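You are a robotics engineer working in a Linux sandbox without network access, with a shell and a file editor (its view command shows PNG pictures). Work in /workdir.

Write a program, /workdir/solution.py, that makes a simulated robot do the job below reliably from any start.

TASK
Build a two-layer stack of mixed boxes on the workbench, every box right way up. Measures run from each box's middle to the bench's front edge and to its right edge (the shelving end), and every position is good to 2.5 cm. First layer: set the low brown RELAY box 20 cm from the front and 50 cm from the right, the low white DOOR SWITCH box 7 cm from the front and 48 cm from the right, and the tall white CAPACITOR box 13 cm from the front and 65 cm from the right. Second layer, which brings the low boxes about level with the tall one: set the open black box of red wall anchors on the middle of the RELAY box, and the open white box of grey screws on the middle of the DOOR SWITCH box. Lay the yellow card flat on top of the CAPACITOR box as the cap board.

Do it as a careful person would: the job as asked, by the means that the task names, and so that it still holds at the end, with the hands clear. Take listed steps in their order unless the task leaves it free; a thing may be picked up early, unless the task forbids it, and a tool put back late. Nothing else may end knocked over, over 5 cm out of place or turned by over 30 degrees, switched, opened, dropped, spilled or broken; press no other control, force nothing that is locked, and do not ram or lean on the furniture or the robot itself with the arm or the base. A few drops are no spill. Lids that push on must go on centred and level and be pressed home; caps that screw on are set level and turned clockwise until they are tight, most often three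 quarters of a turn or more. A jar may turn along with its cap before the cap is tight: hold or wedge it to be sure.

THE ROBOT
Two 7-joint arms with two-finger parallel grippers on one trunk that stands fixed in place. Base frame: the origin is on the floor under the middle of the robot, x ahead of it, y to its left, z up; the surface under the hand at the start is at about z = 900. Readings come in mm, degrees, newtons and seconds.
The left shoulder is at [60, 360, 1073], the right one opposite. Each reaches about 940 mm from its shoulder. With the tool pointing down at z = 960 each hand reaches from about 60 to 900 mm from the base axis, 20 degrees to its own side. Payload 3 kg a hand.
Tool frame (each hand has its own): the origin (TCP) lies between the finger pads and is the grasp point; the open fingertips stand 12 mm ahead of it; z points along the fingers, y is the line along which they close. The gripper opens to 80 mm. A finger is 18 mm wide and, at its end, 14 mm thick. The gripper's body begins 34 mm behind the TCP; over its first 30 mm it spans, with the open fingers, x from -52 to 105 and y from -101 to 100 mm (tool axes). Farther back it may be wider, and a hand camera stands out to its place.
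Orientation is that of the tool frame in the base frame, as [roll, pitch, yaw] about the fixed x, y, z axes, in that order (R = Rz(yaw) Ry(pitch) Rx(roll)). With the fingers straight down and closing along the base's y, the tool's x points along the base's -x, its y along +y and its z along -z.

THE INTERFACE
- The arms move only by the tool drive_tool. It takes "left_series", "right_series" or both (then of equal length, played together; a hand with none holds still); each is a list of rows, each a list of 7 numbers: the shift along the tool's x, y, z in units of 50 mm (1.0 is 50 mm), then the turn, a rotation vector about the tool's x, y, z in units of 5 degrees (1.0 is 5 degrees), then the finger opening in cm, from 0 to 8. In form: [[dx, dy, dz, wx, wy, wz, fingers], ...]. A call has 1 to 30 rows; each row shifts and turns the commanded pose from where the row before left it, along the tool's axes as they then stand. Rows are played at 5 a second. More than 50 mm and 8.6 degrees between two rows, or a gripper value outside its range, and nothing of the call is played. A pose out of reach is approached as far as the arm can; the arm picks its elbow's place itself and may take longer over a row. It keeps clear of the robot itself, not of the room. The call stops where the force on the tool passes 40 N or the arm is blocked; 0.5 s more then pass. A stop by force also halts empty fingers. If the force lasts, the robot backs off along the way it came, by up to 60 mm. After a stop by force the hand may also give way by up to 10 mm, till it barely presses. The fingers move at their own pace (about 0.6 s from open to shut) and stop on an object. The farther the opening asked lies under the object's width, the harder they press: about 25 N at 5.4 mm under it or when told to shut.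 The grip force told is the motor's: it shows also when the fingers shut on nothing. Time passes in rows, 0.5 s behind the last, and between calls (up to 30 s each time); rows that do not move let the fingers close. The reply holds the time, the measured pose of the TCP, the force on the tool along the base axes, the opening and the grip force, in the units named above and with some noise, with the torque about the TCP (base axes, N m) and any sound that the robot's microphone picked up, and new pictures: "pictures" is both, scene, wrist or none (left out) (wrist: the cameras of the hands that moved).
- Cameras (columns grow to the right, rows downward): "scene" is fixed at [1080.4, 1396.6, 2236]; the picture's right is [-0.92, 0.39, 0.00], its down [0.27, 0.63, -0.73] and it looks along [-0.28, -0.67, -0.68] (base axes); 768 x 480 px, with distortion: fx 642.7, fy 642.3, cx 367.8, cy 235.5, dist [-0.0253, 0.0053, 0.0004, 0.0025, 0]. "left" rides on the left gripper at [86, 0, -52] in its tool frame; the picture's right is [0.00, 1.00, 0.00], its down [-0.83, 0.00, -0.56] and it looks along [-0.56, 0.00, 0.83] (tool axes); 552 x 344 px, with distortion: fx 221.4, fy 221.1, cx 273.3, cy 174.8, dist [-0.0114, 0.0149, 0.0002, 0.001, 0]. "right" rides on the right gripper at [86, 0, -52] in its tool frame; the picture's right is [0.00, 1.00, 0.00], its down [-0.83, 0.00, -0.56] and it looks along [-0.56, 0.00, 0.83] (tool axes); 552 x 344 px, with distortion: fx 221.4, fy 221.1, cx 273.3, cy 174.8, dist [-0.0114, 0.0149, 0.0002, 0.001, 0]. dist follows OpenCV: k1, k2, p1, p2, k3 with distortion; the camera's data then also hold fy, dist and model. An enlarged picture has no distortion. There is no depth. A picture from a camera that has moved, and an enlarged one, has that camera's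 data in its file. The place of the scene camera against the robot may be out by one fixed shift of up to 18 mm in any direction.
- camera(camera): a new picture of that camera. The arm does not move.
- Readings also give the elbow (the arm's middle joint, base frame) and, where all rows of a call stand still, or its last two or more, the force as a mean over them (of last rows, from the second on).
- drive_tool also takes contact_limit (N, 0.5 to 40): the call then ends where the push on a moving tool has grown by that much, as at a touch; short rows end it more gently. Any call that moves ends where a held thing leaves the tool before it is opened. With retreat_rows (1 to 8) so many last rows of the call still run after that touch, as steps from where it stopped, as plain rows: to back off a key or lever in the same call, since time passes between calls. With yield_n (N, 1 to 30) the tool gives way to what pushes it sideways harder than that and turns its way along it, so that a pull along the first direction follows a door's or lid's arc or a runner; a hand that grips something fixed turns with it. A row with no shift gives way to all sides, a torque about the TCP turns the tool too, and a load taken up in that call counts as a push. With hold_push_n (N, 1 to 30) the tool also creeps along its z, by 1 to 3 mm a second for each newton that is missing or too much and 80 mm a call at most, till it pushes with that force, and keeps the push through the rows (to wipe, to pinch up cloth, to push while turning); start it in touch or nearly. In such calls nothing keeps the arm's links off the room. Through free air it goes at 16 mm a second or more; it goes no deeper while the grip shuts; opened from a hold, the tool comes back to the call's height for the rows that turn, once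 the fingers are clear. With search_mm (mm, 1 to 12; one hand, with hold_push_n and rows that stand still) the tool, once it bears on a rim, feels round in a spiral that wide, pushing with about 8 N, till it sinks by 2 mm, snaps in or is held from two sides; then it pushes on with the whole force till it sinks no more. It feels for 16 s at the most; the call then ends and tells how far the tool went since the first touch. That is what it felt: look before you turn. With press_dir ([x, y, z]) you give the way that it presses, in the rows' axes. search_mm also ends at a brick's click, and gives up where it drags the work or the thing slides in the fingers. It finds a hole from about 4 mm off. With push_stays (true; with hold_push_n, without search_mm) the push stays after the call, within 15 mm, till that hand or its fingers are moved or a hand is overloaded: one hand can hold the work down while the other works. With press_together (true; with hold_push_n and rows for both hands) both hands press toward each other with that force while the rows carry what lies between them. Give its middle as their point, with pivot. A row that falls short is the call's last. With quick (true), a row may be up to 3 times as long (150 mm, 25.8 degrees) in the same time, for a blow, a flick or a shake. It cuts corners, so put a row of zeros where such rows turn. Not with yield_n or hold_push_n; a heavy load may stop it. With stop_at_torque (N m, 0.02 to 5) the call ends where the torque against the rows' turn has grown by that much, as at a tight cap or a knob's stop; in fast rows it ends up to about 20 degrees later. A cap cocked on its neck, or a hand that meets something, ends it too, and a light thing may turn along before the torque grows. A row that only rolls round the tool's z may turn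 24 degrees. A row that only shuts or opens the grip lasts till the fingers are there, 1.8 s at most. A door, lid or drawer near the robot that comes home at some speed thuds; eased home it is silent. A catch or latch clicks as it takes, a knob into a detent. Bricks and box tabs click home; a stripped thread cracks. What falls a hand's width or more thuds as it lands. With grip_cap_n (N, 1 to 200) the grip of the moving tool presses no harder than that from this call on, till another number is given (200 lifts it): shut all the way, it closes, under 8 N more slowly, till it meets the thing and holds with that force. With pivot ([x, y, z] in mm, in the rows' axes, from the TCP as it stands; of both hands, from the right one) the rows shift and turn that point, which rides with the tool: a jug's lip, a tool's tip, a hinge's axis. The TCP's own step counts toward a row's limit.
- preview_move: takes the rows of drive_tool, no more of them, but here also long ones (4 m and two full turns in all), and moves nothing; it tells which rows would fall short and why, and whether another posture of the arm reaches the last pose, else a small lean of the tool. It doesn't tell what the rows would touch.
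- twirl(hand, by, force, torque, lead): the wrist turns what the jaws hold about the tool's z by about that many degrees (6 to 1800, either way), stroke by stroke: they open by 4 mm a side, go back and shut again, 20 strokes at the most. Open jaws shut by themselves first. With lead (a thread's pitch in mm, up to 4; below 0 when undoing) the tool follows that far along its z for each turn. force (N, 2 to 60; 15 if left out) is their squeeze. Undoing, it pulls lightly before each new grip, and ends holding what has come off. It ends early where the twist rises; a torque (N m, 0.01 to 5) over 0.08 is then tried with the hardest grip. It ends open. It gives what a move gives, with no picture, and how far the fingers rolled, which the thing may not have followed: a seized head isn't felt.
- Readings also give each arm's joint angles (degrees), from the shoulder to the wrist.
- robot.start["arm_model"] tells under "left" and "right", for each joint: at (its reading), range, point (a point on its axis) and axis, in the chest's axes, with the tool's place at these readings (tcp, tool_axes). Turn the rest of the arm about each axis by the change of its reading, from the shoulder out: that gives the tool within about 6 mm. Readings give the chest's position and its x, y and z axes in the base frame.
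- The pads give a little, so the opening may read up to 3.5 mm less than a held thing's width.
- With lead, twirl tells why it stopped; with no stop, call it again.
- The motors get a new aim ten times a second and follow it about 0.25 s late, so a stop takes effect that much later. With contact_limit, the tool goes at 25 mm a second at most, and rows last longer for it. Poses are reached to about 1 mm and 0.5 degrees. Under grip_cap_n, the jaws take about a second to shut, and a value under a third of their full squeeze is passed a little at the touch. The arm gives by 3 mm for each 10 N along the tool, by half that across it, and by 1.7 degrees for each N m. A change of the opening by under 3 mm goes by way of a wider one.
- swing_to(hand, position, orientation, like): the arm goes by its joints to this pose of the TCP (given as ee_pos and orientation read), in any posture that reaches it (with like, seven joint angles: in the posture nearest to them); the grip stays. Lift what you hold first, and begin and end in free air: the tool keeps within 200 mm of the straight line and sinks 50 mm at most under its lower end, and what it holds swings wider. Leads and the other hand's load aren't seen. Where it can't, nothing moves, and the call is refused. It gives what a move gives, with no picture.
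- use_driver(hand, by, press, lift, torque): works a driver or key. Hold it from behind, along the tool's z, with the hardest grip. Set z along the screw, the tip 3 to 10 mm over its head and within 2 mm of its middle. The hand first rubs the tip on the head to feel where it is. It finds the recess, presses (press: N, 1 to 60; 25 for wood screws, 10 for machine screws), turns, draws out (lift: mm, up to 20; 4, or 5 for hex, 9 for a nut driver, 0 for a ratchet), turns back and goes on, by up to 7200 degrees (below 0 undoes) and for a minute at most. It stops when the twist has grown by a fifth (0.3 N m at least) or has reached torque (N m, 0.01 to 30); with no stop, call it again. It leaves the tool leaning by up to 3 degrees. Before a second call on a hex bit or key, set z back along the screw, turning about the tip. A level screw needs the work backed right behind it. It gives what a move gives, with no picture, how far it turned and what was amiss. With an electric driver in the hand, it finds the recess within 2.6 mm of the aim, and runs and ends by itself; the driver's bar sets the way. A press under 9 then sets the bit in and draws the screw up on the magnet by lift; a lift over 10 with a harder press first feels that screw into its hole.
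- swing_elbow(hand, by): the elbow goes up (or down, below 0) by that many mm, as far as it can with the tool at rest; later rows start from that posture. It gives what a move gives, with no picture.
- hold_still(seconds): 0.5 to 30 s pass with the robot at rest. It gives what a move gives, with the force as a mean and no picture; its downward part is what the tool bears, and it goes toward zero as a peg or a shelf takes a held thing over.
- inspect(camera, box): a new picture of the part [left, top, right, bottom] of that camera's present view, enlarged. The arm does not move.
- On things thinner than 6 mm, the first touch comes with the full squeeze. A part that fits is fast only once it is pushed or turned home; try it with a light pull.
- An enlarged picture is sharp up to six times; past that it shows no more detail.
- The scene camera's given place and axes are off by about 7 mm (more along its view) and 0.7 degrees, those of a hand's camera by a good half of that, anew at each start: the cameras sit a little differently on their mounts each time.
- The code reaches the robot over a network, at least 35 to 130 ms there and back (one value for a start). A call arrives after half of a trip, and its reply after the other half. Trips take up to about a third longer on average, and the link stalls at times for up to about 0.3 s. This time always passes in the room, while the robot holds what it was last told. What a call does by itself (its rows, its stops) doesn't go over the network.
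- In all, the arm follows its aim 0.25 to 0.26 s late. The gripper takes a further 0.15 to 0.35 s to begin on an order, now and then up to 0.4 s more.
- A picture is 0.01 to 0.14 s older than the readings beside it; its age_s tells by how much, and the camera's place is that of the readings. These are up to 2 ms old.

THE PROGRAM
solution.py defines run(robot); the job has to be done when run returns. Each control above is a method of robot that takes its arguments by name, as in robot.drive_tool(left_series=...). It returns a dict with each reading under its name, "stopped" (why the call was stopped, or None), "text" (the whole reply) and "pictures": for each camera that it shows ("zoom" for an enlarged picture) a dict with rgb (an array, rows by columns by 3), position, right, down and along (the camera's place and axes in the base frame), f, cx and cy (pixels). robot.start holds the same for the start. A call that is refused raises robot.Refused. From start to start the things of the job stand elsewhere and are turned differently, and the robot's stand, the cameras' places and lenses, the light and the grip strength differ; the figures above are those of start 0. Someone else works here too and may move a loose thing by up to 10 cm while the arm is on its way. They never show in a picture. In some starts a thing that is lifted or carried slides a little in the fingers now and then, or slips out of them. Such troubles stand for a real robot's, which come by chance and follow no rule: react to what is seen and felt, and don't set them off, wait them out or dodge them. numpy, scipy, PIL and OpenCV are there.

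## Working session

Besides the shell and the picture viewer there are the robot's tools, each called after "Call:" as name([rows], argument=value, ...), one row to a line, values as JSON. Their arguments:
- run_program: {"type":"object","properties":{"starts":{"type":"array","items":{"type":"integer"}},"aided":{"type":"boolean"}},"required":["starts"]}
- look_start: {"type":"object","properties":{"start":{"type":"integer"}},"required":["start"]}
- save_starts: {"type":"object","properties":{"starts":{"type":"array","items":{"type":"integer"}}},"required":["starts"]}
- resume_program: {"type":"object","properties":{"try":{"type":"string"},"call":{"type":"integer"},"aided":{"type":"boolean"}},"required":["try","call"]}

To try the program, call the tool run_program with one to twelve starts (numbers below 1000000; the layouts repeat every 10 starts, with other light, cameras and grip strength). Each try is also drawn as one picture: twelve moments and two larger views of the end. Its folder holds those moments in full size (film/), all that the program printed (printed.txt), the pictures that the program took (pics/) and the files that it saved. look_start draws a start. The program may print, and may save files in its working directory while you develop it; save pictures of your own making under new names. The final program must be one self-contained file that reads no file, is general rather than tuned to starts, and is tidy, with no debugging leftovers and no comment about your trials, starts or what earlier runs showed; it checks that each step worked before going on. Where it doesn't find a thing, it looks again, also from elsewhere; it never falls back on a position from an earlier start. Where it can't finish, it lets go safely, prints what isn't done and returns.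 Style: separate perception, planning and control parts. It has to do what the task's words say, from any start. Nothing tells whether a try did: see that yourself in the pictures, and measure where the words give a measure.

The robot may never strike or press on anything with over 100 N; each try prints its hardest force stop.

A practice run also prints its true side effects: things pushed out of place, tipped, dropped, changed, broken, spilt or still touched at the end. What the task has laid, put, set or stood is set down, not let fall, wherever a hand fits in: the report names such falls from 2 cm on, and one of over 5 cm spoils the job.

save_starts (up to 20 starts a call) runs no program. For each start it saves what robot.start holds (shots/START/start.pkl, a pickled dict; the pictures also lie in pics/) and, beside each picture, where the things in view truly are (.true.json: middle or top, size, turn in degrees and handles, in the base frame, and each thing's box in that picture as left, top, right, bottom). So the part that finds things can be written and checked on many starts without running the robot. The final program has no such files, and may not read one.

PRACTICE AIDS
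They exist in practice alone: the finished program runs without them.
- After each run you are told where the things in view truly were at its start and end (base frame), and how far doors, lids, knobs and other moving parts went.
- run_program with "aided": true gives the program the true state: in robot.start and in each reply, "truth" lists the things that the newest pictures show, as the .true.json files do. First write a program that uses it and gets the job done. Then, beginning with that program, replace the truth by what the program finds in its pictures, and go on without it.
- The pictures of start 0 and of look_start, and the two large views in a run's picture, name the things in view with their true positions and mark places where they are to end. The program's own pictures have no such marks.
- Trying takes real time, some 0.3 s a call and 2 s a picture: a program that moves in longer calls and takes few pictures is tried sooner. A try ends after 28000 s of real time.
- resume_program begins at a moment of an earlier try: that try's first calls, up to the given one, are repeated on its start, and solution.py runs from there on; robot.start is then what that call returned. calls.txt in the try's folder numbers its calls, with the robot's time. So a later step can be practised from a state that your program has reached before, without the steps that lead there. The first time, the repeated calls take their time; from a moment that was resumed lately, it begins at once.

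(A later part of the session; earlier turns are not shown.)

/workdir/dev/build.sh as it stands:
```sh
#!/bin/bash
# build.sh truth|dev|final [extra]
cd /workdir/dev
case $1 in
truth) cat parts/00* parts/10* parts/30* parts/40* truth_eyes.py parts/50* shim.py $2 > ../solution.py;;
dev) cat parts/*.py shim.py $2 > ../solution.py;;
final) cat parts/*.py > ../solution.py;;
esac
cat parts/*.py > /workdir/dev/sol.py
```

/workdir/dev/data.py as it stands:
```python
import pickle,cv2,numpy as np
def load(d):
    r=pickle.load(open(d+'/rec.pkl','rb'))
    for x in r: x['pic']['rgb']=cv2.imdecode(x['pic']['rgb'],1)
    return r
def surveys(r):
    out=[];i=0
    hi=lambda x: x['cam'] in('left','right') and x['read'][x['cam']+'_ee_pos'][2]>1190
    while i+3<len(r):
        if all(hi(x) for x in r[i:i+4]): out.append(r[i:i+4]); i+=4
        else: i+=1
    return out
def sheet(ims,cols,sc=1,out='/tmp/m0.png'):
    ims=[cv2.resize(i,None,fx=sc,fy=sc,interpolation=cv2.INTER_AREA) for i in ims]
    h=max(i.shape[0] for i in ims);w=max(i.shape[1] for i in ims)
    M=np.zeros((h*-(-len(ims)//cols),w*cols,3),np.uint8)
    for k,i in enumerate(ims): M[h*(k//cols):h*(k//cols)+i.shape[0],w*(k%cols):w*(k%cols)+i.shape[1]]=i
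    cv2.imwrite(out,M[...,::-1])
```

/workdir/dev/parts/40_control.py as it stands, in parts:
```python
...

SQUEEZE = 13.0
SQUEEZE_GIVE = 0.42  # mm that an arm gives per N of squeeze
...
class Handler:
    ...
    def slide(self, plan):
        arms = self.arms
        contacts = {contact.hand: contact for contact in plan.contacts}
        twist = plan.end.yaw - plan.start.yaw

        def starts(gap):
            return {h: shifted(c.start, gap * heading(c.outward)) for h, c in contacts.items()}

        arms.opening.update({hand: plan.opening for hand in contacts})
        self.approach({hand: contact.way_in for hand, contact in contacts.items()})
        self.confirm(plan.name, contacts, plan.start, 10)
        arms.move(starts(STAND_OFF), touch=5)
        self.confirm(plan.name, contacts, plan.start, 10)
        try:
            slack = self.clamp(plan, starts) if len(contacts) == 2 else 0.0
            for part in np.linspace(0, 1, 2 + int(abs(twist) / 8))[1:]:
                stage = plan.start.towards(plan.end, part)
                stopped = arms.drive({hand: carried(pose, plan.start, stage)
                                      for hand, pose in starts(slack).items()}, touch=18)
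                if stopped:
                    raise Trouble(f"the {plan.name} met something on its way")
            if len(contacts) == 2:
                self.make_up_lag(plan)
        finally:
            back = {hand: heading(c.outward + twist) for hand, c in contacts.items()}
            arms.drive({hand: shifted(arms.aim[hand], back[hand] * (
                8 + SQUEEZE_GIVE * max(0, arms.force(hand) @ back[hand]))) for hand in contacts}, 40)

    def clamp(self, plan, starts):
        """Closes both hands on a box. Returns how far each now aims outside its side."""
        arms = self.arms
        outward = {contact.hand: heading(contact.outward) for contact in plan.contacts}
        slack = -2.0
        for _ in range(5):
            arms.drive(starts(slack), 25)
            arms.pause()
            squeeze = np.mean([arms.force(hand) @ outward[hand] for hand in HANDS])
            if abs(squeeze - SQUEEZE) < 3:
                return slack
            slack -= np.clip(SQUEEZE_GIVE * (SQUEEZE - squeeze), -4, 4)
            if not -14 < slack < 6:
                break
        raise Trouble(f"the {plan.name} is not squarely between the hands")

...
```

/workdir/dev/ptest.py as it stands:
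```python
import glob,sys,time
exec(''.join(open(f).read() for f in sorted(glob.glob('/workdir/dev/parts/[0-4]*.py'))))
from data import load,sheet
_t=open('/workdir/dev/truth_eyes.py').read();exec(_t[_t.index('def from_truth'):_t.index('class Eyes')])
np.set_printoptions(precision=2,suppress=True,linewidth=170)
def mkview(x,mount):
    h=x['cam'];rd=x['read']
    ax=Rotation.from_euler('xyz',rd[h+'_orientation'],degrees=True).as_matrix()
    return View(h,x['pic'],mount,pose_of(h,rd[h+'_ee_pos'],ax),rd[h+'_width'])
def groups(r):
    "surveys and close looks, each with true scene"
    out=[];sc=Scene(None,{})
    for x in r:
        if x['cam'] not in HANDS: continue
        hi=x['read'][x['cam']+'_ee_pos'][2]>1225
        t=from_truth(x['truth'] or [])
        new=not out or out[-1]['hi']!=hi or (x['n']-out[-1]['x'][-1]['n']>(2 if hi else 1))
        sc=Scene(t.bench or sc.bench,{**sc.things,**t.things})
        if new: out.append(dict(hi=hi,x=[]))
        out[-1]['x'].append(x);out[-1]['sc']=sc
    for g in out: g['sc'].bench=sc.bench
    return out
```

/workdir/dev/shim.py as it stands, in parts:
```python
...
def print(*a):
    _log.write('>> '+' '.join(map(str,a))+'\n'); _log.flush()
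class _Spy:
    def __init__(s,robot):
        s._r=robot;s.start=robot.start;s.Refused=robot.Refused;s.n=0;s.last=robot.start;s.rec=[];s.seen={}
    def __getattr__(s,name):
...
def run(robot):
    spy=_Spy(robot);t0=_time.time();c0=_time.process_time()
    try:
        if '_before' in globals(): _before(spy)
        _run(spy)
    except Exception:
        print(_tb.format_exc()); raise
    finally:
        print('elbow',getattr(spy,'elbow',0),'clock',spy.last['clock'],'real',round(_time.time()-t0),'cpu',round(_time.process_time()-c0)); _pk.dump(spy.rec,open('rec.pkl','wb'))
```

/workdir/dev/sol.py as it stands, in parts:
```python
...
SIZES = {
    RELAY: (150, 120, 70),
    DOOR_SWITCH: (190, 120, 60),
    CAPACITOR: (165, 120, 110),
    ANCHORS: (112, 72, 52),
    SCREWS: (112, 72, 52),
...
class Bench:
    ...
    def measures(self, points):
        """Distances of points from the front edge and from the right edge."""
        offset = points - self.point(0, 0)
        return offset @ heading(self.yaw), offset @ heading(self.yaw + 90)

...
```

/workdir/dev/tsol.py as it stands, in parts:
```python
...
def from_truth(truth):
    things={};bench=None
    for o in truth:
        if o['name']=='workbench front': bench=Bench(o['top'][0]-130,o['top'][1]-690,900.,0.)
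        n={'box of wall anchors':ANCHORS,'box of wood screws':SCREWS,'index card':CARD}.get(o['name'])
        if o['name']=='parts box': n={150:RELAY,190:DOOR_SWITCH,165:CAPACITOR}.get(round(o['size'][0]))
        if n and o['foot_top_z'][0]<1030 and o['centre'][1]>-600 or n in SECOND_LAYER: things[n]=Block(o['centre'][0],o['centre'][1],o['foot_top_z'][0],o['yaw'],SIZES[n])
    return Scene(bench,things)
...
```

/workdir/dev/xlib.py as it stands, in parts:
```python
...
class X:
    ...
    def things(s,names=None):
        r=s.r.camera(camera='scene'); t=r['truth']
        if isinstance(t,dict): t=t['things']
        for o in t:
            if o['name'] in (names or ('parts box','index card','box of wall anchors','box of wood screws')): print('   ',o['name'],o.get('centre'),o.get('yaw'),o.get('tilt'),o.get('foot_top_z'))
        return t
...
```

Call:
run_program(starts=[30,31,32,33])

```text
start 30: the program crashed; ended at 6 s after 1 calls; force stops 0; side effects: none; picture: runs/009_start30/film.png
truly, at the start (base frame, mm): parts box middle [800.0, -50.0, 935.0], turned -90.0 degrees; workbench front top [570.0, 150.0, 900.0], turned -90.0 degrees; parts box middle [510.0, -230.0, 930.0], turned -90.0 degrees; parts box middle [586.0, 256.0, 955.0], turned 0.0 degrees; box of wall anchors middle [820.0, 234.0, 926.0], turned 0.0 degrees; box of wood screws middle [703.0, -254.0, 926.0], turned 0.0 degrees; index card middle [587.0, 463.0, 901.0], turned 1.0 degrees; case screw middle [765.0, -405.0, 921.0], turned -90.0 degrees; case screw middle [765.0, -421.0, 921.0], turned -90.0 degrees; power dial middle [924.0, 296.0, 1098.0], turned to 120.0 degrees (shut 0.0, open 120.0); case screw middle [785.0, -413.0, 921.0], turned -90.0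 degrees; steel parts dish middle [775.0, -420.0, 915.0], turned -90.0 degrees; case screw middle [785.0, -429.0, 921.0], turned -90.0 degrees
truly, at the end (base frame, mm): parts box middle [800.0, -50.0, 935.0], turned -90.0 degrees; workbench front top [570.0, 150.0, 900.0], turned -90.0 degrees; parts box middle [510.0, -230.0, 930.0], turned -90.0 degrees; parts box middle [586.0, 256.0, 955.0], turned 0.0 degrees; box of wall anchors middle [820.0, 234.0, 926.0], turned 0.0 degrees; box of wood screws middle [703.0, -254.0, 926.0], turned 0.0 degrees; index card middle [587.0, 463.0, 901.0], turned 1.0 degrees; power dial middle [924.0, 296.0, 1098.0], turned to 120.0 degrees (shut 0.0, open 120.0); time dial middle [924.0, 296.0, 1018.0], turned to 0.0 degrees (shut 0.0, open 300.0); crumpled foil wrapper middle [902.0, 200.0, 911.0]; start button middle [929.0, 274.0, 954.0], slid to -0.0 (shut 0.0, open 2.0); case screw middle [765.0, -405.0, 921.0], turned -90.0 degrees; case screw middle [765.0, -421.0, 921.0], turned -90.0 degrees; parts box middle [570.0, -700.0, 1078.0], turned -177.0 degrees; case screw middle [785.0, -413.0, 921.0], turned -90.0 degrees; stop button middle [929.0, 318.0, 954.0], slid to -0.0 (shut 0.0, open 2.0)
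truly, parts that move: power dial turns from 0 (shut) to 120 (open) degrees: 120 at the start, 120 to 120 on the way, 120 at the end; time dial turns from 0 (shut) to 300 (open) degrees: 0 at the start, 0 to 0 on the way, 0 at the end; start button slides from 0 (shut) to 2 (open) mm: -0 at the start, -0 to -0 on the way, -0 at the end; stop button slides from 0 (shut) to 2 (open) mm: -0 at the start, -0 to -0 on the way, -0 at the end
Traceback (most recent call last):
  File "solution.py", line 1385, in run
    _run(spy)
    ~~~~^^^^^
  File "solution.py", line 1330, in run
    scene = builder.build()
  File "solution.py", line 1301, in build
    scene = self.handler.survey()
  File "solution.py", line 1124, in survey
    self.arms.drive(lookout)
    ~~~~~~~~~~~~~~~^^^^^^^^^
  File "solution.py", line 1055, in drive
    self.reading = self.robot.drive_tool(
                   ~~~~~~~~~~~~~~~~~~~~~^
  File "solution.py", line 1354, in call
    s.elbow=min(getattr(s,'elbow',0),r['right_elbow'][1])
            ~~~^^^^^^^^^^^^^^^^^^^^^^^^^^^^^^^^^^^^^^^^^^
TypeError: '<' not supported between instances of 'float' and 'function'

start 31: the program crashed; ended at 6 s after 1 calls; force stops 0; side effects: none; picture: runs/009_start31/film.png
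truly, at the start (base frame, mm): parts box middle [754.0, -89.0, 935.0], turned -90.0 degrees; workbench front top [570.0, 100.0, 900.0], turned -90.0 degrees; parts box middle [510.0, -280.0, 930.0], turned -90.0 degrees; parts box middle [569.0, 181.0, 955.0], turned 0.0 degrees; box of wall anchors middle [744.0, 203.0, 926.0], turned 0.0 degrees; box of wood screws middle [747.0, -357.0, 926.0], turned 0.0 degrees; index card middle [544.0, 415.0, 901.0], turned -170.0 degrees; power dial middle [924.0, 246.0, 1098.0], turned to 120.0 degrees (shut 0.0, open 120.0); time dial middle [924.0, 246.0, 1018.0], turned to 0.0 degrees (shut 0.0, open 300.0); start button middle [929.0, 224.0, 954.0], slid to -0.0 (shut 0.0, open 2.0); crumpled foil wrapper middle [902.0, 150.0, 911.0]; stop button middle [929.0, 268.0, 954.0], slid to -0.0 (shut 0.0, open 2.0); tape scrap middle [926.0, 268.0, 901.0], its own corners [[925.0, 286.0, 900.0], [917.0, 252.0, 900.0], [926.0, 250.0, 900.0], [934.0, 284.0, 900.0]], 100% lying open
truly, at the end (base frame, mm): parts box middle [754.0, -89.0, 935.0], turned -90.0 degrees; workbench front top [570.0, 100.0, 900.0], turned -90.0 degrees; parts box middle [510.0, -280.0, 930.0], turned -90.0 degrees; parts box middle [569.0, 181.0, 955.0], turned 0.0 degrees; box of wall anchors middle [744.0, 203.0, 926.0], turned 0.0 degrees; box of wood screws middle [747.0, -357.0, 926.0], turned 0.0 degrees; index card middle [544.0, 415.0, 901.0], turned -170.0 degrees; power dial middle [924.0, 246.0, 1098.0], turned to 120.0 degrees (shut 0.0, open 120.0); time dial middle [924.0, 246.0, 1018.0], turned to 0.0 degrees (shut 0.0, open 300.0); start button middle [929.0, 224.0, 954.0], slid to -0.0 (shut 0.0, open 2.0); crumpled foil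 wrapper middle [902.0, 150.0, 911.0]; stop button middle [929.0, 268.0, 954.0], slid to -0.0 (shut 0.0, open 2.0); case screw middle [765.0, -455.0, 921.0], turned -90.0 degrees; case screw middle [765.0, -471.0, 921.0], turned -90.0 degrees; case screw middle [785.0, -463.0, 921.0], turned -90.0 degrees; steel parts dish middle [775.0, -470.0, 915.0], turned -90.0 degrees
truly, parts that move: power dial turns from 0 (shut) to 120 (open) degrees: 120 at the start, 120 to 120 on the way, 120 at the end; time dial turns from 0 (shut) to 300 (open) degrees: 0 at the start, 0 to 0 on the way, 0 at the end; start button slides from 0 (shut) to 2 (open) mm: -0 at the start, -0 to -0 on the way, -0 at the end; stop button slides from 0 (shut) to 2 (open) mm: -0 at the start, -0 to -0 on the way, -0 at the end
Traceback (most recent call last):
  File "solution.py", line 1385, in run
    _run(spy)
    ~~~~^^^^^
  File "solution.py", line 1330, in run
    scene = builder.build()
  File "solution.py", line 1301, in build
    scene = self.handler.survey()
  File "solution.py", line 1124, in survey
    self.arms.drive(lookout)
    ~~~~~~~~~~~~~~~^^^^^^^^^
  File "solution.py", line 1055, in drive
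    self.reading = self.robot.drive_tool(
                   ~~~~~~~~~~~~~~~~~~~~~^
  File "solution.py", line 1354, in call
    s.elbow=min(getattr(s,'elbow',0),r['right_elbow'][1])
            ~~~^^^^^^^^^^^^^^^^^^^^^^^^^^^^^^^^^^^^^^^^^^
TypeError: '<' not supported between instances of 'float' and 'function'

start 32: the program crashed; ended at 6 s after 1 calls; force stops 0; side effects: none; picture: runs/009_start32/film.png
truly, at the start (base frame, mm): parts box middle [800.0, -100.0, 935.0], turned -90.0 degrees; workbench front top [570.0, 100.0, 900.0], turned -90.0 degrees; parts box middle [510.0, -280.0, 930.0], turned -90.0 degrees; parts box middle [554.0, 221.0, 955.0], turned 0.0 degrees; box of wall anchors middle [740.0, 168.0, 926.0], turned 0.0 degrees; box of wood screws middle [699.0, -317.0, 926.0], turned 0.0 degrees; index card middle [511.0, 476.0, 901.0], turned -12.0 degrees; case screw middle [765.0, -455.0, 921.0], turned -90.0 degrees; case screw middle [765.0, -471.0, 921.0], turned -90.0 degrees; steel parts dish middle [775.0, -470.0, 915.0], turned -90.0 degrees; power dial middle [924.0, 246.0, 1098.0], turned to 120.0 degrees (shut 0.0, open 120.0)
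truly, at the end (base frame, mm): parts box middle [800.0, -100.0, 935.0], turned -90.0 degrees; workbench front top [570.0, 100.0, 900.0], turned -90.0 degrees; parts box middle [510.0, -280.0, 930.0], turned -90.0 degrees; parts box middle [554.0, 221.0, 955.0], turned 0.0 degrees; box of wall anchors middle [740.0, 168.0, 926.0], turned 0.0 degrees; box of wood screws middle [699.0, -317.0, 926.0], turned 0.0 degrees; index card middle [511.0, 476.0, 901.0], turned -12.0 degrees; power dial middle [924.0, 246.0, 1098.0], turned to 120.0 degrees (shut 0.0, open 120.0); time dial middle [924.0, 246.0, 1018.0], turned to 0.0 degrees (shut 0.0, open 300.0); start button middle [929.0, 224.0, 954.0], slid to -0.0 (shut 0.0, open 2.0); crumpled foil wrapper middle [902.0, 150.0, 911.0]; stop button middle [929.0, 268.0, 954.0], slid to -0.0 (shut 0.0, open 2.0); case screw middle [765.0, -455.0, 921.0], turned -90.0 degrees; case screw middle [765.0, -471.0, 921.0], turned -90.0 degrees; case screw middle [785.0, -463.0, 921.0], turned -90.0 degrees; steel parts dish middle [775.0, -470.0, 915.0], turned -90.0 degrees
truly, parts that move: power dial turns from 0 (shut) to 120 (open) degrees: 120 at the start, 120 to 120 on the way, 120 at the end; time dial turns from 0 (shut) to 300 (open) degrees: 0 at the start, 0 to 0 on the way, 0 at the end; start button slides from 0 (shut) to 2 (open) mm: -0 at the start, -0 to -0 on the way, -0 at the end; stop button slides from 0 (shut) to 2 (open) mm: -0 at the start, -0 to -0 on the way, -0 at the end
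Traceback (most recent call last):
  File "solution.py", line 1385, in run
    _run(spy)
    ~~~~^^^^^
  File "solution.py", line 1330, in run
    scene = builder.build()
  File "solution.py", line 1301, in build
    scene = self.handler.survey()
  File "solution.py", line 1124, in survey
    self.arms.drive(lookout)
    ~~~~~~~~~~~~~~~^^^^^^^^^
  File "solution.py", line 1055, in drive
    self.reading = self.robot.drive_tool(
                   ~~~~~~~~~~~~~~~~~~~~~^
  File "solution.py", line 1354, in call
    s.elbow=min(getattr(s,'elbow',0),r['right_elbow'][1])
            ~~~^^^^^^^^^^^^^^^^^^^^^^^^^^^^^^^^^^^^^^^^^^
TypeError: '<' not supported between instances of 'float' and 'function'

start 33: the program crashed; ended at 6 s after 1 calls; force stops 0; side effects: none; picture: runs/009_start33/film.png
truly, at the start (base frame, mm): parts box middle [800.0, -50.0, 935.0], turned -90.0 degrees; workbench front top [570.0, 150.0, 900.0], turned -90.0 degrees; parts box middle [496.0, -250.0, 930.0], turned -90.0 degrees; parts box middle [555.0, 280.0, 955.0], turned 0.0 degrees; box of wall anchors middle [675.0, 462.0, 926.0], turned 0.0 degrees; box of wood screws middle [720.0, -280.0, 926.0], turned 0.0 degrees; index card middle [583.0, 623.0, 901.0], turned 115.0 degrees; case screw middle [765.0, -405.0, 921.0], turned -90.0 degrees; case screw middle [765.0, -421.0, 921.0], turned -90.0 degrees; case screw middle [785.0, -413.0, 921.0], turned -90.0 degrees; steel parts dish middle [775.0, -420.0, 915.0], turned -90.0 degrees; case screw middle [785.0, -429.0, 921.0], turned -90.0 degrees
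truly, at the end (base frame, mm): parts box middle [800.0, -50.0, 935.0], turned -90.0 degrees; workbench front top [570.0, 150.0, 900.0], turned -90.0 degrees; parts box middle [496.0, -250.0, 930.0], turned -90.0 degrees; parts box middle [555.0, 280.0, 955.0], turned 0.0 degrees; box of wall anchors middle [675.0, 462.0, 926.0], turned 0.0 degrees; box of wood screws middle [720.0, -280.0, 926.0], turned 0.0 degrees; index card middle [583.0, 623.0, 901.0], turned 115.0 degrees; power dial middle [924.0, 296.0, 1098.0], turned to 120.0 degrees (shut 0.0, open 120.0); time dial middle [924.0, 296.0, 1018.0], turned to 0.0 degrees (shut 0.0, open 300.0); crumpled foil wrapper middle [902.0, 200.0, 911.0]; start button middle [929.0, 274.0, 954.0], slid to -0.0 (shut 0.0, open 2.0); case screw middle [765.0, -405.0, 921.0], turned -90.0 degrees; case screw middle [765.0, -421.0, 921.0], turned -90.0 degrees; parts box middle [570.0, -700.0, 1078.0], turned -177.0 degrees; stop button middle [929.0, 318.0, 954.0], slid to -0.0 (shut 0.0, open 2.0); case screw middle [785.0, -413.0, 921.0], turned -90.0 degrees
truly, parts that move: power dial turns from 0 (shut) to 120 (open) degrees: 120 at the start, 120 to 120 on the way, 120 at the end; time dial turns from 0 (shut) to 300 (open) degrees: 0 at the start, 0 to 0 on the way, 0 at the end; start button slides from 0 (shut) to 2 (open) mm: -0 at the start, -0 to -0 on the way, -0 at the end; stop button slides from 0 (shut) to 2 (open) mm: -0 at the start, -0 to -0 on the way, -0 at the end
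Traceback (most recent call last):
  File "solution.py", line 1385, in run
    _run(spy)
    ~~~~^^^^^
  File "solution.py", line 1330, in run
    scene = builder.build()
  File "solution.py", line 1301, in build
    scene = self.handler.survey()
  File "solution.py", line 1124, in survey
    self.arms.drive(lookout)
    ~~~~~~~~~~~~~~~^^^^^^^^^
  File "solution.py", line 1055, in drive
    self.reading = self.robot.drive_tool(
                   ~~~~~~~~~~~~~~~~~~~~~^
  File "solution.py", line 1354, in call
    s.elbow=min(getattr(s,'elbow',0),r['right_elbow'][1])
            ~~~^^^^^^^^^^^^^^^^^^^^^^^^^^^^^^^^^^^^^^^^^^
TypeError: '<' not supported between instances of 'float' and 'function'
```

```bash
cd /workdir/dev; sed -i "s/s.elbow=min(getattr(s,'elbow',0),/s.elbow=min(s.elbow,/; s/s.seen={}/s.seen={};s.elbow=0/; s/getattr(spy,'elbow',0)/spy.elbow/" shim.py; ./build.sh dev; wc -l ../solution.py
```

```text
1389 ../solution.py
```

Call:
run_program(starts=[34])

```text
start 34: the program ran to its end; ended at 309 s after 219 calls; force stops 0; side effects: none; picture: runs/010_start34/film.png
truly, at the start (base frame, mm): parts box middle [770.0, -94.0, 935.0], turned -90.0 degrees; workbench front top [620.0, 100.0, 900.0], turned -90.0 degrees; parts box middle [548.0, -291.0, 930.0], turned -90.0 degrees; parts box middle [606.0, 274.0, 955.0], turned 0.0 degrees; box of wall anchors middle [863.0, 308.0, 926.0], turned 0.0 degrees; box of wood screws middle [781.0, -351.0, 926.0], turned 0.0 degrees; index card middle [640.0, 615.0, 901.0], turned 128.0 degrees; power dial middle [974.0, 246.0, 1098.0], turned to 120.0 degrees (shut 0.0, open 120.0); time dial middle [974.0, 246.0, 1018.0], turned to 0.0 degrees (shut 0.0, open 300.0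)
truly, at the end (base frame, mm): parts box middle [696.0, -89.0, 935.0], turned -90.0 degrees; parts box middle [560.0, -109.0, 930.0], turned -90.0 degrees; parts box middle [619.0, 65.0, 955.0], turned 0.0 degrees; box of wall anchors middle [698.0, -88.0, 995.0], turned 1.0 degrees; box of wood screws middle [560.0, -110.0, 986.0], turned 90.0 degrees; index card middle [621.0, 66.0, 1011.0], turned -180.0 degrees
truly, parts that move: power dial turns from 0 (shut) to 120 (open) degrees: 120 at the start, 120 to 120 on the way, 120 at the end; time dial turns from 0 (shut) to 300 (open) degrees: 0 at the start, 0 to 0 on the way, 0 at the end; start button slides from 0 (shut) to 2 (open) mm: -0 at the start, -0 to -0 on the way, -0 at the end; stop button slides from 0 (shut) to 2 (open) mm: -0 at the start, -0 to -0 on the way, -0 at the end; microwave door turns from 0 (shut) to 112 (open) degrees: 0 at the start, 0 to 0 on the way, 0 at the end; third roller wheel turns from 0 (shut) to 360 (open) degrees: -0.1 at the start, -0.1 to -0.1 on the way, -0.1 at the end; first roller wheel turns from 0 (shut) to 360 (open) degrees: 0.1 at the start, 0.1 to 0.1 on the way, 0.1 at the end
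```

```bash
cd /workdir/runs/010_start34; grep ">>\|ELBOW\|LEANT\|SOUND\|swing" log.txt | cut -c1-260
```

```text
10 swing_to t=13.8 
11 swing_to t=15.4 
>> SCENE 6 [ 4.902e+02 -5.873e+02  9.007e+02 -2.000e-01] PACITOR box:(606,275,901,-0|0.90) RELAY box:(770,-94,901,-90|0.80)  SWITCH box:(548,-290,901,-90|0.94) all anchors:(863,308,901,-2|0.80) x of screws:(782,-349,901,0|0.93) yellow card:(642,615,901,-52|0.8
>> CLOSE RELAY box [-0.1  0.9 -0.3]
>> CLOSE RELAY box [ 0.2  1.  -0.2]
>> CLOSE RELAY box None
38 swing_to t=60.1 
39 swing_to t=61.0 
>> SCENE 6 [ 4.902e+02 -5.873e+02  9.007e+02 -2.000e-01] PACITOR box:(606,275,901,-0|0.91)  SWITCH box:(548,-290,901,-90|0.93) all anchors:(863,308,901,-1|0.85) x of screws:(782,-348,901,1|0.93) yellow card:(641,615,901,-52|0.89) RELAY box:(753,-87,901,-90|0.8
>> CLOSE RELAY box [ 0.6 -0.7 -0.6]
>> CLOSE RELAY box [ 0.4 -0.4 -0.4]
>> CLOSE RELAY box [1.2 1.6 0.5]
68 swing_to t=96.7 
69 swing_to t=97.5 
>> SCENE 6 [ 4.902e+02 -5.873e+02  9.007e+02 -2.000e-01] PACITOR box:(606,275,901,-0|0.88)  SWITCH box:(548,-290,901,-90|0.93) all anchors:(864,309,901,-0|0.81) x of screws:(782,-348,901,1|0.94) yellow card:(641,615,901,-52|0.89) RELAY box:(697,-88,901,-90|0.8
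>> CLOSE DOOR SWITCH box [ 0.3 -0.2 -0.3]
>> CLOSE DOOR SWITCH box [ 0.5  0.2 -0.4]
>> CLOSE DOOR SWITCH box [-0.3  0.2 -0.4]
98 swing_to t=140.7 
99 swing_to t=141.7 
>> SCENE 6 [ 4.902e+02 -5.873e+02  9.007e+02 -2.000e-01] PACITOR box:(606,275,901,-0|0.90) all anchors:(863,308,901,-0|0.85) x of screws:(782,-348,901,1|0.94) yellow card:(641,614,901,-52|0.89) RELAY box:(696,-88,901,-90|0.89)  SWITCH box:(559,-107,901,-90|0.8
>> CLOSE CAPACITOR box [ 0.7 -0.2 -0. ]
>> CLOSE CAPACITOR box [ 0.4  0.4 -0.1]
>> CLOSE CAPACITOR box [-2.3  0.7 -0.1]
126 swing_to t=182.5 
127 swing_to t=183.8 
>> SCENE 6 [ 4.902e+02 -5.873e+02  9.007e+02 -2.000e-01] all anchors:(863,308,901,-0|0.84) x of screws:(782,-348,901,1|0.94) yellow card:(642,615,901,-52|0.89) RELAY box:(695,-88,901,-90|0.91)  SWITCH box:(559,-107,901,-90|0.81) PACITOR box:(618,66,901,-0|0.85
>> CLOSE box of wall anchors [-1.9  0.6 -0.8]
>> CLOSE box of wall anchors [-1.   0.1  0.3]
157 swing_to t=224.6 
158 swing_to t=225.6 
>> SCENE 6 [ 4.902e+02 -5.873e+02  9.007e+02 -2.000e-01] x of screws:(782,-349,901,0|0.93) yellow card:(642,615,901,-52|0.89) RELAY box:(696,-88,901,-90|0.85)  SWITCH box:(560,-108,901,-90|0.83) PACITOR box:(619,66,901,-0|0.86) all anchors:(698,-87,971,-179|0.
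>> CLOSE box of screws [-0.1  0.7  0.1]
>> CLOSE box of screws [-0.7 -0.2 -0.2]
187 swing_to t=266.1 
188 swing_to t=267.3 
>> SCENE 6 [ 4.902e+02 -5.873e+02  9.007e+02 -2.000e-01] yellow card:(642,614,901,-52|0.89) RELAY box:(696,-88,901,-90|0.82)  SWITCH box:(560,-107,901,-90|0.77) PACITOR box:(619,67,901,-0|0.89) all anchors:(698,-87,971,-180|0.77) x of screws:(558,-107,961,-89|
>> CLOSE yellow card [-1.4  0.2  0.3]
>> CLOSE yellow card [0.1 0.3 0. ]
>> CLOSE yellow card [-0.5  0.2 -0. ]
218 swing_to t=307.8 
219 swing_to t=308.8 
>> SCENE 6 [ 4.902e+02 -5.873e+02  9.007e+02 -2.000e-01] RELAY box:(696,-88,901,-90|0.84)  SWITCH box:(559,-107,901,-90|0.80) PACITOR box:(618,67,901,-0|0.86) all anchors:(698,-87,971,-180|0.77) x of screws:(558,-107,961,-89|0.82) yellow card:(621,68,1011,-0|0
>> {'RELAY box': 4.2, 'DOOR SWITCH box': 2.6, 'CAPACITOR box': 6.2, 'box of wall anchors': 2.2, 'box of screws': 1.5, 'yellow card': 2.9}
>> elbow -387.5 clock 308.8 real 555 cpu 54
```

View /workdir/runs/010_start34/film.png

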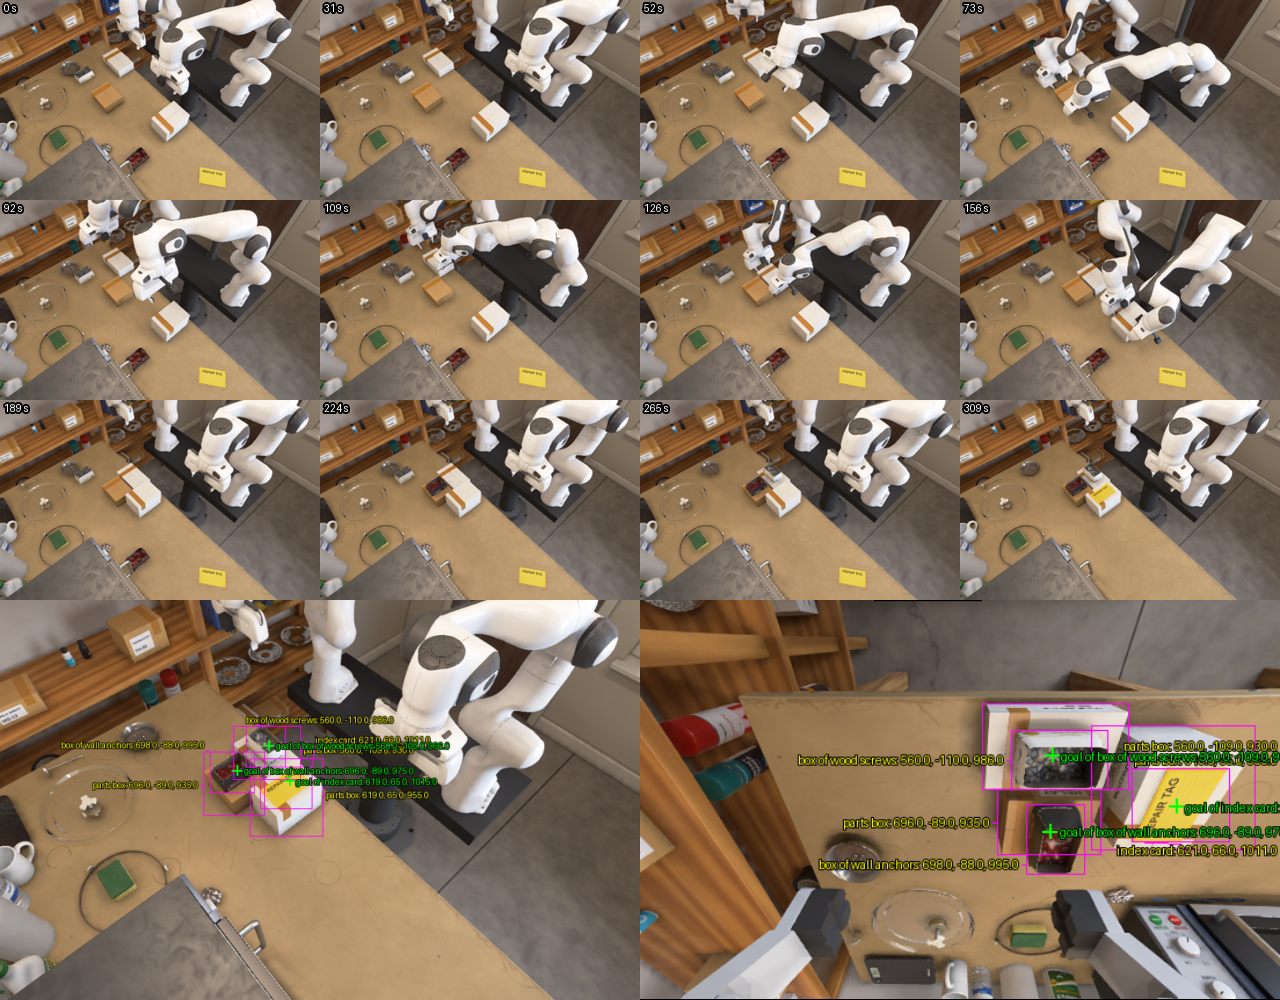

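```bash
cd /workdir/runs/010_start34; sed -n '13,31p;43,62p' log.txt | grep -v camera | cut -c1-230; cd ../006_start20; grep -v "camera\|TRUE parts box150.0 (.570" log.txt | sed -n '8,32p' | cut -c1-230
```

```text
12 preview_move t=15.4 every row is in reach
13 drive_tool t=33.9 l[14] [755.0,15.5,1101.4] [-180.0,20.1,89.9] F[0.0,-0.2,0.0] w70.0 r[14] [770.8,-196.9,1101.2] [179.9,20.1,-89.5] F[-0.8,-1.0,-0.2] w69.9 lim= 
14 drive_tool t=35.2 l[3] [769.2,9.0,1020.1] [-179.9,20.1,90.2] F[-0.3,-0.1,-0.2] w70.0 r[3] [770.5,-196.7,1019.4] [-180.0,20.1,-90.0] F[1.1,-0.1,0.1] w69.9 lim= 
>> CLOSE RELAY box [-0.1  0.9 -0.3]
17 drive_tool t=38.2 l[2] [769.4,8.8,965.0] [-179.9,20.1,90.2] F[-0.5,-0.2,0.2] w70.0 r[2] [770.5,-196.0,963.0] [179.9,20.1,-90.0] F[-0.4,-0.1,-0.6] w69.9 lim=5 
>> CLOSE RELAY box [ 0.2  1.  -0.2]
20 drive_tool t=39.7 l[4] [770.7,-6.4,964.8] [-180.0,19.9,90.1] F[0.2,4.8,0.0] w70.0 r[4] [770.5,-180.7,963.9] [179.9,19.9,-89.9] F[-0.2,-5.6,0.2] w69.9 lim= 
21 hold_still t=40.8 [0.0,4.6,0.8] [-0.2,-3.6,0.1]
22 drive_tool t=41.5 l[1] [771.8,-6.9,964.1] [180.0,19.8,90.2] F[0.2,10.9,-0.5] w70.0 r[1] [770.9,-180.3,964.3] [179.9,19.7,-90.0] F[0.1,-9.9,-0.1] w69.9 lim= 
23 hold_still t=42.5 [0.2,10.5,0.9] [0.8,-10.5,1.1]
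24 drive_tool t=46.2 l[2] [697.6,-2.8,964.4] [180.0,19.6,90.8] F[0.4,8.8,-0.3] w70.1 r[2] [697.4,-174.6,965.1] [-180.0,19.8,-90.9] F[-0.6,-7.8,1.1] w69.9 lim=18 
>> CLOSE RELAY box None
27 drive_tool t=47.3 l[2] [695.7,3.5,964.5] [-179.9,19.9,90.0] F[-0.3,-0.4,0.6] w70.0 r[2] [695.5,-180.7,964.4] [180.0,20.0,-90.4] F[-0.8,0.8,-0.3] w69.9 lim= 
39 swing_to t=61.0 
>> SCENE 6 [ 4.902e+02 -5.873e+02  9.007e+02 -2.000e-01] PACITOR box:(606,275,901,-0|0.91)  SWITCH box:(548,-290,901,-90|0.93) all anchors:(863,308,901,-1|0.85) x of screws:(782,-348,901,1|0.93) yellow card:(641,615,901,-52|0.89) 
40 preview_move t=61.0 every row is in reach
41 drive_tool t=69.3 l[14] [754.3,14.8,1100.7] [180.0,19.9,89.9] F[0.7,-0.3,0.1] w70.0 r[14] [753.1,-189.4,1100.2] [-180.0,20.1,-89.8] F[0.3,0.6,0.1] w70.1 lim= 
42 drive_tool t=70.5 l[3] [752.1,14.3,1019.4] [179.9,19.9,89.9] F[0.0,0.5,0.8] w70.0 r[3] [752.6,-189.2,1020.8] [-179.9,20.1,-89.8] F[-0.4,0.3,1.1] w70.1 lim= 
>> CLOSE RELAY box [ 0.6 -0.7 -0.6]
45 drive_tool t=73.5 l[2] [753.0,14.4,962.9] [179.9,19.9,90.0] F[0.5,-0.4,-0.3] w70.0 r[2] [752.1,-189.4,964.5] [180.0,20.1,-89.9] F[-0.7,0.0,0.1] w70.1 lim=5 
>> CLOSE RELAY box [ 0.4 -0.4 -0.4]
48 drive_tool t=75.0 l[4] [753.5,-0.5,964.0] [179.9,19.7,90.1] F[-0.1,4.1,0.4] w70.0 r[4] [753.1,-174.7,964.5] [-179.9,19.8,-89.9] F[0.9,-4.5,0.3] w70.1 lim= 
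49 hold_still t=76.0 [0.6,4.8,0.0] [-0.9,-5.1,0.3]
50 drive_tool t=76.9 l[1] [754.4,-0.5,963.9] [179.9,19.6,90.1] F[-1.1,8.9,0.2] w70.0 r[1] [753.6,-174.2,964.5] [-179.9,19.7,-89.9] F[0.0,-9.5,1.0] w70.1 lim= 
51 hold_still t=77.9 [0.7,9.6,1.2] [0.3,-9.1,-0.3]
52 drive_tool t=78.7 l[1] [754.9,-0.8,963.6] [179.9,19.5,90.1] F[0.2,11.5,0.4] w70.0 r[1] [754.5,-173.6,964.2] [-179.9,19.7,-89.9] F[0.5,-13.4,-0.1] w70.1 lim= 
53 hold_still t=79.7 [-0.3,12.9,-0.5] [0.6,-12.4,0.1]
54 drive_tool t=82.5 l[2] [698.4,-3.0,963.2] [179.9,19.5,90.0] F[1.5,11.6,-1.5] w70.0 r[2] [697.6,-175.5,964.2] [-179.8,19.7,-90.0] F[-0.9,-11.8,-0.2] w70.1 lim=18 
4 drive_tool t=5.3 l[14] [670.9,249.9,1260.8] [-179.9,-19.8,89.7] F[-0.4,0.3,1.1] w80.1 r[14] [669.9,-198.5,1261.1] [180.0,-20.0,-90.0] F[-1.1,0.1,0.5] w80.0 lim= 
   TRUE steel parts dish120.0 ([775.0, -420.0, 915.0], -90.0, 0)
7 drive_tool t=9.5 l[14] [700.8,131.3,1238.5] [176.2,-21.6,10.7] F[-0.3,0.6,-0.5] w80.1 r[14] [539.3,-328.8,1240.1] [-179.9,0.0,-134.9] F[0.8,0.2,-0.7] w80.0 lim= 
10 preview_move t=9.5 every row is in reach
11 drive_tool t=13.5 l[15] [785.5,59.4,1098.9] [179.9,27.9,90.0] F[-0.9,0.3,-1.3] w70.0 r[15] [792.7,-153.8,1099.0] [180.0,12.0,-90.2] F[-0.5,0.0,-0.1] w70.0 lim= 
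12 drive_tool t=14.8 l[3] [800.2,52.4,1020.0] [179.8,27.9,89.8] F[0.5,0.0,-0.3] w70.0 r[3] [800.1,-150.7,1018.9] [180.0,12.0,-90.2] F[-0.6,1.0,-0.8] w70.0 lim= 
15 drive_tool t=17.9 l[2] [798.9,52.5,961.5] [179.8,27.9,89.9] F[-0.6,-0.2,-0.2] w70.0 r[2] [800.1,-149.7,962.9] [180.0,12.0,-90.2] F[-0.7,-1.0,0.5] w70.0 lim=5 
18 drive_tool t=19.4 l[4] [801.7,38.2,962.2] [179.8,27.6,89.8] F[0.0,4.8,0.4] w70.0 r[4] [800.3,-135.5,963.5] [180.0,11.7,-90.1] F[-0.1,-5.8,0.2] w70.0 lim= 
19 hold_still t=20.4 [-0.7,4.7,0.3] [0.0,-5.5,0.5]
20 drive_tool t=21.4 l[1] [802.3,37.6,962.2] [179.8,27.6,89.8] F[-1.1,10.2,0.9] w70.0 r[1] [801.2,-135.2,963.8] [180.0,11.6,-90.2] F[-0.1,-11.6,0.1] w70.0 lim= 
21 hold_still t=22.5 [-0.2,10.1,0.0] [0.0,-10.3,0.3]
22 drive_tool t=29.3 l[4] [645.0,45.8,962.2] [179.8,27.7,90.8] F[1.0,8.9,0.0] w70.1 r[4] [646.3,-125.8,966.2] [179.9,11.7,-91.1] F[-1.2,-9.2,-0.8] w70.0 lim=18 
   TRUE parts box150.0 ([674.0, -41.0, 935.0], -91.0, 0)
23 drive_tool t=30.2 l[2] [643.9,52.8,961.9] [179.8,27.9,89.9] F[-0.3,-0.4,0.3] w70.0 r[2] [644.6,-133.1,965.1] [180.0,12.0,-90.2] F[0.1,-0.4,-0.7] w70.0 lim= 
24 drive_tool t=31.8 l[5] [643.8,54.3,1099.4] [179.8,27.8,89.9] F[-0.2,-0.2,-0.4] w70.0 r[5] [644.5,-134.8,1100.4] [180.0,11.9,-90.2] F[-0.5,-0.3,-0.6] w70.0 lim= 
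25 drive_tool t=34.5 l[7] [670.8,249.5,1261.5] [180.0,-20.2,90.0] F[-1.0,-0.5,-0.8] w79.7 r[7] [667.9,-201.1,1259.9] [179.9,-19.8,-90.0] F[-0.8,-0.5,-0.7] w80.2 lim= 
28 drive_tool t=38.0 l[14] [501.0,328.8,1269.1] [-180.0,-1.8,-179.9] F[-0.8,0.6,-0.7] w79.7 r[14] [499.8,-249.5,1269.7] [-179.9,-1.8,-180.0] F[0.1,0.6,-0.6] w80.2 lim= 
31 preview_move t=38.0 every row is in reach
32 drive_tool t=41.8 l[13] [674.4,61.1,1100.6] [179.7,11.9,88.7] F[-0.2,1.8,-0.2] w70.0 r[13] [669.6,-142.9,1099.7] [-179.9,12.0,-90.8] F[-0.5,-0.1,-0.2] w70.1 lim= 
33 drive_tool t=43.0 l[3] [675.1,59.0,1020.7] [179.7,11.9,88.8] F[-0.4,0.1,0.5] w70.0 r[3] [669.6,-142.2,1018.9] [-179.9,12.1,-90.8] F[0.0,0.5,1.1] w70.1 lim= 
36 drive_tool t=45.9 l[2] [675.4,59.6,964.7] [179.7,11.9,88.8] F[0.2,0.6,0.2] w70.0 r[2] [670.8,-141.3,962.9] [-179.9,12.0,-90.8] F[-0.4,0.3,-0.6] w70.1 lim=5 
39 drive_tool t=47.4 l[4] [675.4,44.6,964.8] [179.7,11.6,88.9] F[-0.3,5.9,0.2] w70.0 r[4] [671.9,-126.7,964.4] [-179.9,11.8,-91.0] F[-0.6,-5.6,0.6] w70.1 lim= 
40 hold_still t=48.4 [0.4,6.1,-0.1] [0.2,-5.4,0.8]
41 drive_tool t=49.2 l[1] [675.9,44.6,964.1] [179.8,11.5,88.9] F[0.6,10.4,0.7] w70.0 r[1] [672.7,-125.8,964.2] [-179.9,11.7,-91.0] F[-0.6,-10.6,0.5] w70.1 lim= 
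42 hold_still t=50.2 [-0.4,10.9,-0.3] [-0.8,-10.1,0.0]
```

```bash
cd /workdir/runs; for d in 006_start2*; do awk -v d=$d '/hold_still/{h=$4" "$5} /lim=18/{if(!a){a=$5" "$7" "$12}} /TRUE parts box150.0/{if(a&&!b&&$6+0>-600&&$5!~/-700/){b=$4$5; print d,h,a,b}}' $d/log.txt; done
```

```text
006_start20 [-0.2,10.1,0.0] [0.0,-10.3,0.3] [645.0,45.8,962.2] F[1.0,8.9,0.0] F[-1.2,-9.2,-0.8] ([674.0,-41.0,
006_start21 [-1.5,10.7,3.1] [-0.8,-10.7,-0.3] [632.8,-8.0,964.8] F[3.7,12.2,5.1] F[-0.8,-11.3,0.8] ([648.0,-91.0,
006_start22 [1.0,12.3,-0.5] [0.5,-10.4,0.2] [643.1,-5.0,963.5] F[0.6,11.6,-0.2] F[0.2,-11.9,-0.5] ([673.0,-91.0,
006_start23 [0.3,12.3,0.2] [-0.9,-11.5,-0.8] [645.8,45.0,961.3] F[-0.7,16.4,-0.8] F[0.4,-17.9,-0.2] ([650.0,-42.0,
006_start24 [0.2,13.4,-0.4] [0.4,-11.9,0.0] [696.1,-4.7,964.1] F[-0.1,13.6,0.4] F[0.1,-13.0,-0.9] ([694.0,-91.0,
006_start25 [1.0,11.0,-0.4] [-0.3,-10.7,0.1] [645.0,-6.4,961.8] F[1.4,9.2,-1.2] F[-0.1,-9.8,-1.2] ([744.0,-92.0,
006_start26 [0.4,10.9,0.2] [0.0,-11.7,-0.8] [646.4,45.3,963.1] F[-0.3,12.3,-0.3] F[0.4,-14.1,0.3] ([650.0,-42.0,
006_start27 [0.2,12.3,-0.7] [-0.7,-12.5,-0.9] [646.8,45.9,961.6] F[-0.1,15.0,-1.3] F[1.2,-14.8,1.1] ([647.0,-40.0,
006_start28 [0.0,11.5,-0.7] [-0.6,-11.5,-0.6] [679.8,-53.2,967.6] F[0.7,13.8,-0.2] F[0.2,-13.7,-1.1] ([698.0,-139.0,
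006_start29 [0.3,10.6,0.0] [0.0,-9.6,0.7] [694.9,-53.9,968.3] F[0.8,9.2,0.8] F[0.0,-10.0,-1.1] ([778.0,-142.0,
```

```bash
cd /workdir/dev; sed -i 's/^SQUEEZE = 13.0/SQUEEZE = 21.0/; s/if not -14 < slack < 6/if not -18 < slack < 3/; s/slack = -2.0/slack = -4.0/; s/touch=18/touch=15/g' parts/40_control.py; cat > lay.py <<'E'
exec(open('/workdir/dev/ptest.py').read())
import json
def layout(i):
    T=json.load(open(f'/workdir/shots/{i}/pics/000_scene.true.json'))['things']
    return from_truth(T)
if __name__=='__main__':
    for i in range(10):
        sc=layout(i)
        print(i,sc.bench.x,sc.bench.y,*[f"{n[-6:]}({sc.bench.measures(t.foot)[0]:.0f},{sc.bench.measures(t.foot)[1]:.0f},{t.yaw:.0f})" for n in SIZES for t in [sc.things[n]]])
    import collections
    S={}
    for f in glob.glob('/workdir/shots/*/pics/*.true.json'):
        T=json.load(open(f))['things'];b=layout(int(f.split('/')[3])%10).bench
        for o in T:
            if 'centre' in o and 895<o.get('foot_top_z',[0])[0]<925 and not o['name'].startswith(('parts box','box of','index')):
                S.setdefault(o['name'],set()).add((round(o['centre'][0]-b.x),round(o['centre'][1]-b.y),tuple(map(round,o['size']))))
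    for k,v in S.items(): print(k,list(v)[:3],len(v))
E
python3 lay.py
```

```text
0 440.0 -540.0 AY box(360,490,-90) CH box(70,310,-90) OR box(146,796,0) nchors(380,774,0) screws(263,286,0) w card(147,1003,1)
1 440.0 -590.0 AY box(314,501,-90) CH box(70,310,-90) OR box(129,771,0) nchors(304,793,0) screws(307,233,0) w card(104,1005,-170)
2 440.0 -590.0 AY box(360,490,-90) CH box(70,310,-90) OR box(114,811,0) nchors(300,758,0) screws(259,273,0) w card(71,1066,-12)
3 440.0 -540.0 AY box(360,490,-90) CH box(56,290,-90) OR box(115,820,0) nchors(235,1002,0) screws(280,260,0) w card(143,1163,115)
4 490.0 -590.0 AY box(280,496,-90) CH box(58,299,-90) OR box(116,864,0) nchors(373,898,0) screws(291,239,0) w card(150,1205,128)
5 440.0 -590.0 AY box(360,490,-90) CH box(70,310,-90) OR box(130,790,0) nchors(263,997,0) screws(254,231,0) w card(80,1086,8)
6 440.0 -540.0 AY box(360,490,-90) CH box(52,356,-90) OR box(130,832,0) nchors(355,759,0) screws(255,274,0) w card(229,1079,69)
7 440.0 -540.0 AY box(315,500,-90) CH box(70,310,-90) OR box(139,879,0) nchors(370,925,0) screws(258,254,0) w card(236,1055,86)
8 490.0 -640.0 AY box(313,498,-90) CH box(70,310,-90) OR box(141,846,0) nchors(305,723,0) screws(265,237,0) w card(84,1039,100)
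9 490.0 -640.0 AY box(318,487,-90) CH box(66,318,-90) OR box(144,849,0) nchors(334,931,0) screws(268,246,0) w card(199,1126,-175)
case screw [(325, 135, (9, 9, 14)), (325, 119, (9, 9, 14)), (345, 127, (9, 9, 14))] 4
steel parts dish [(335, 120, (120, 117, 30))] 1
```

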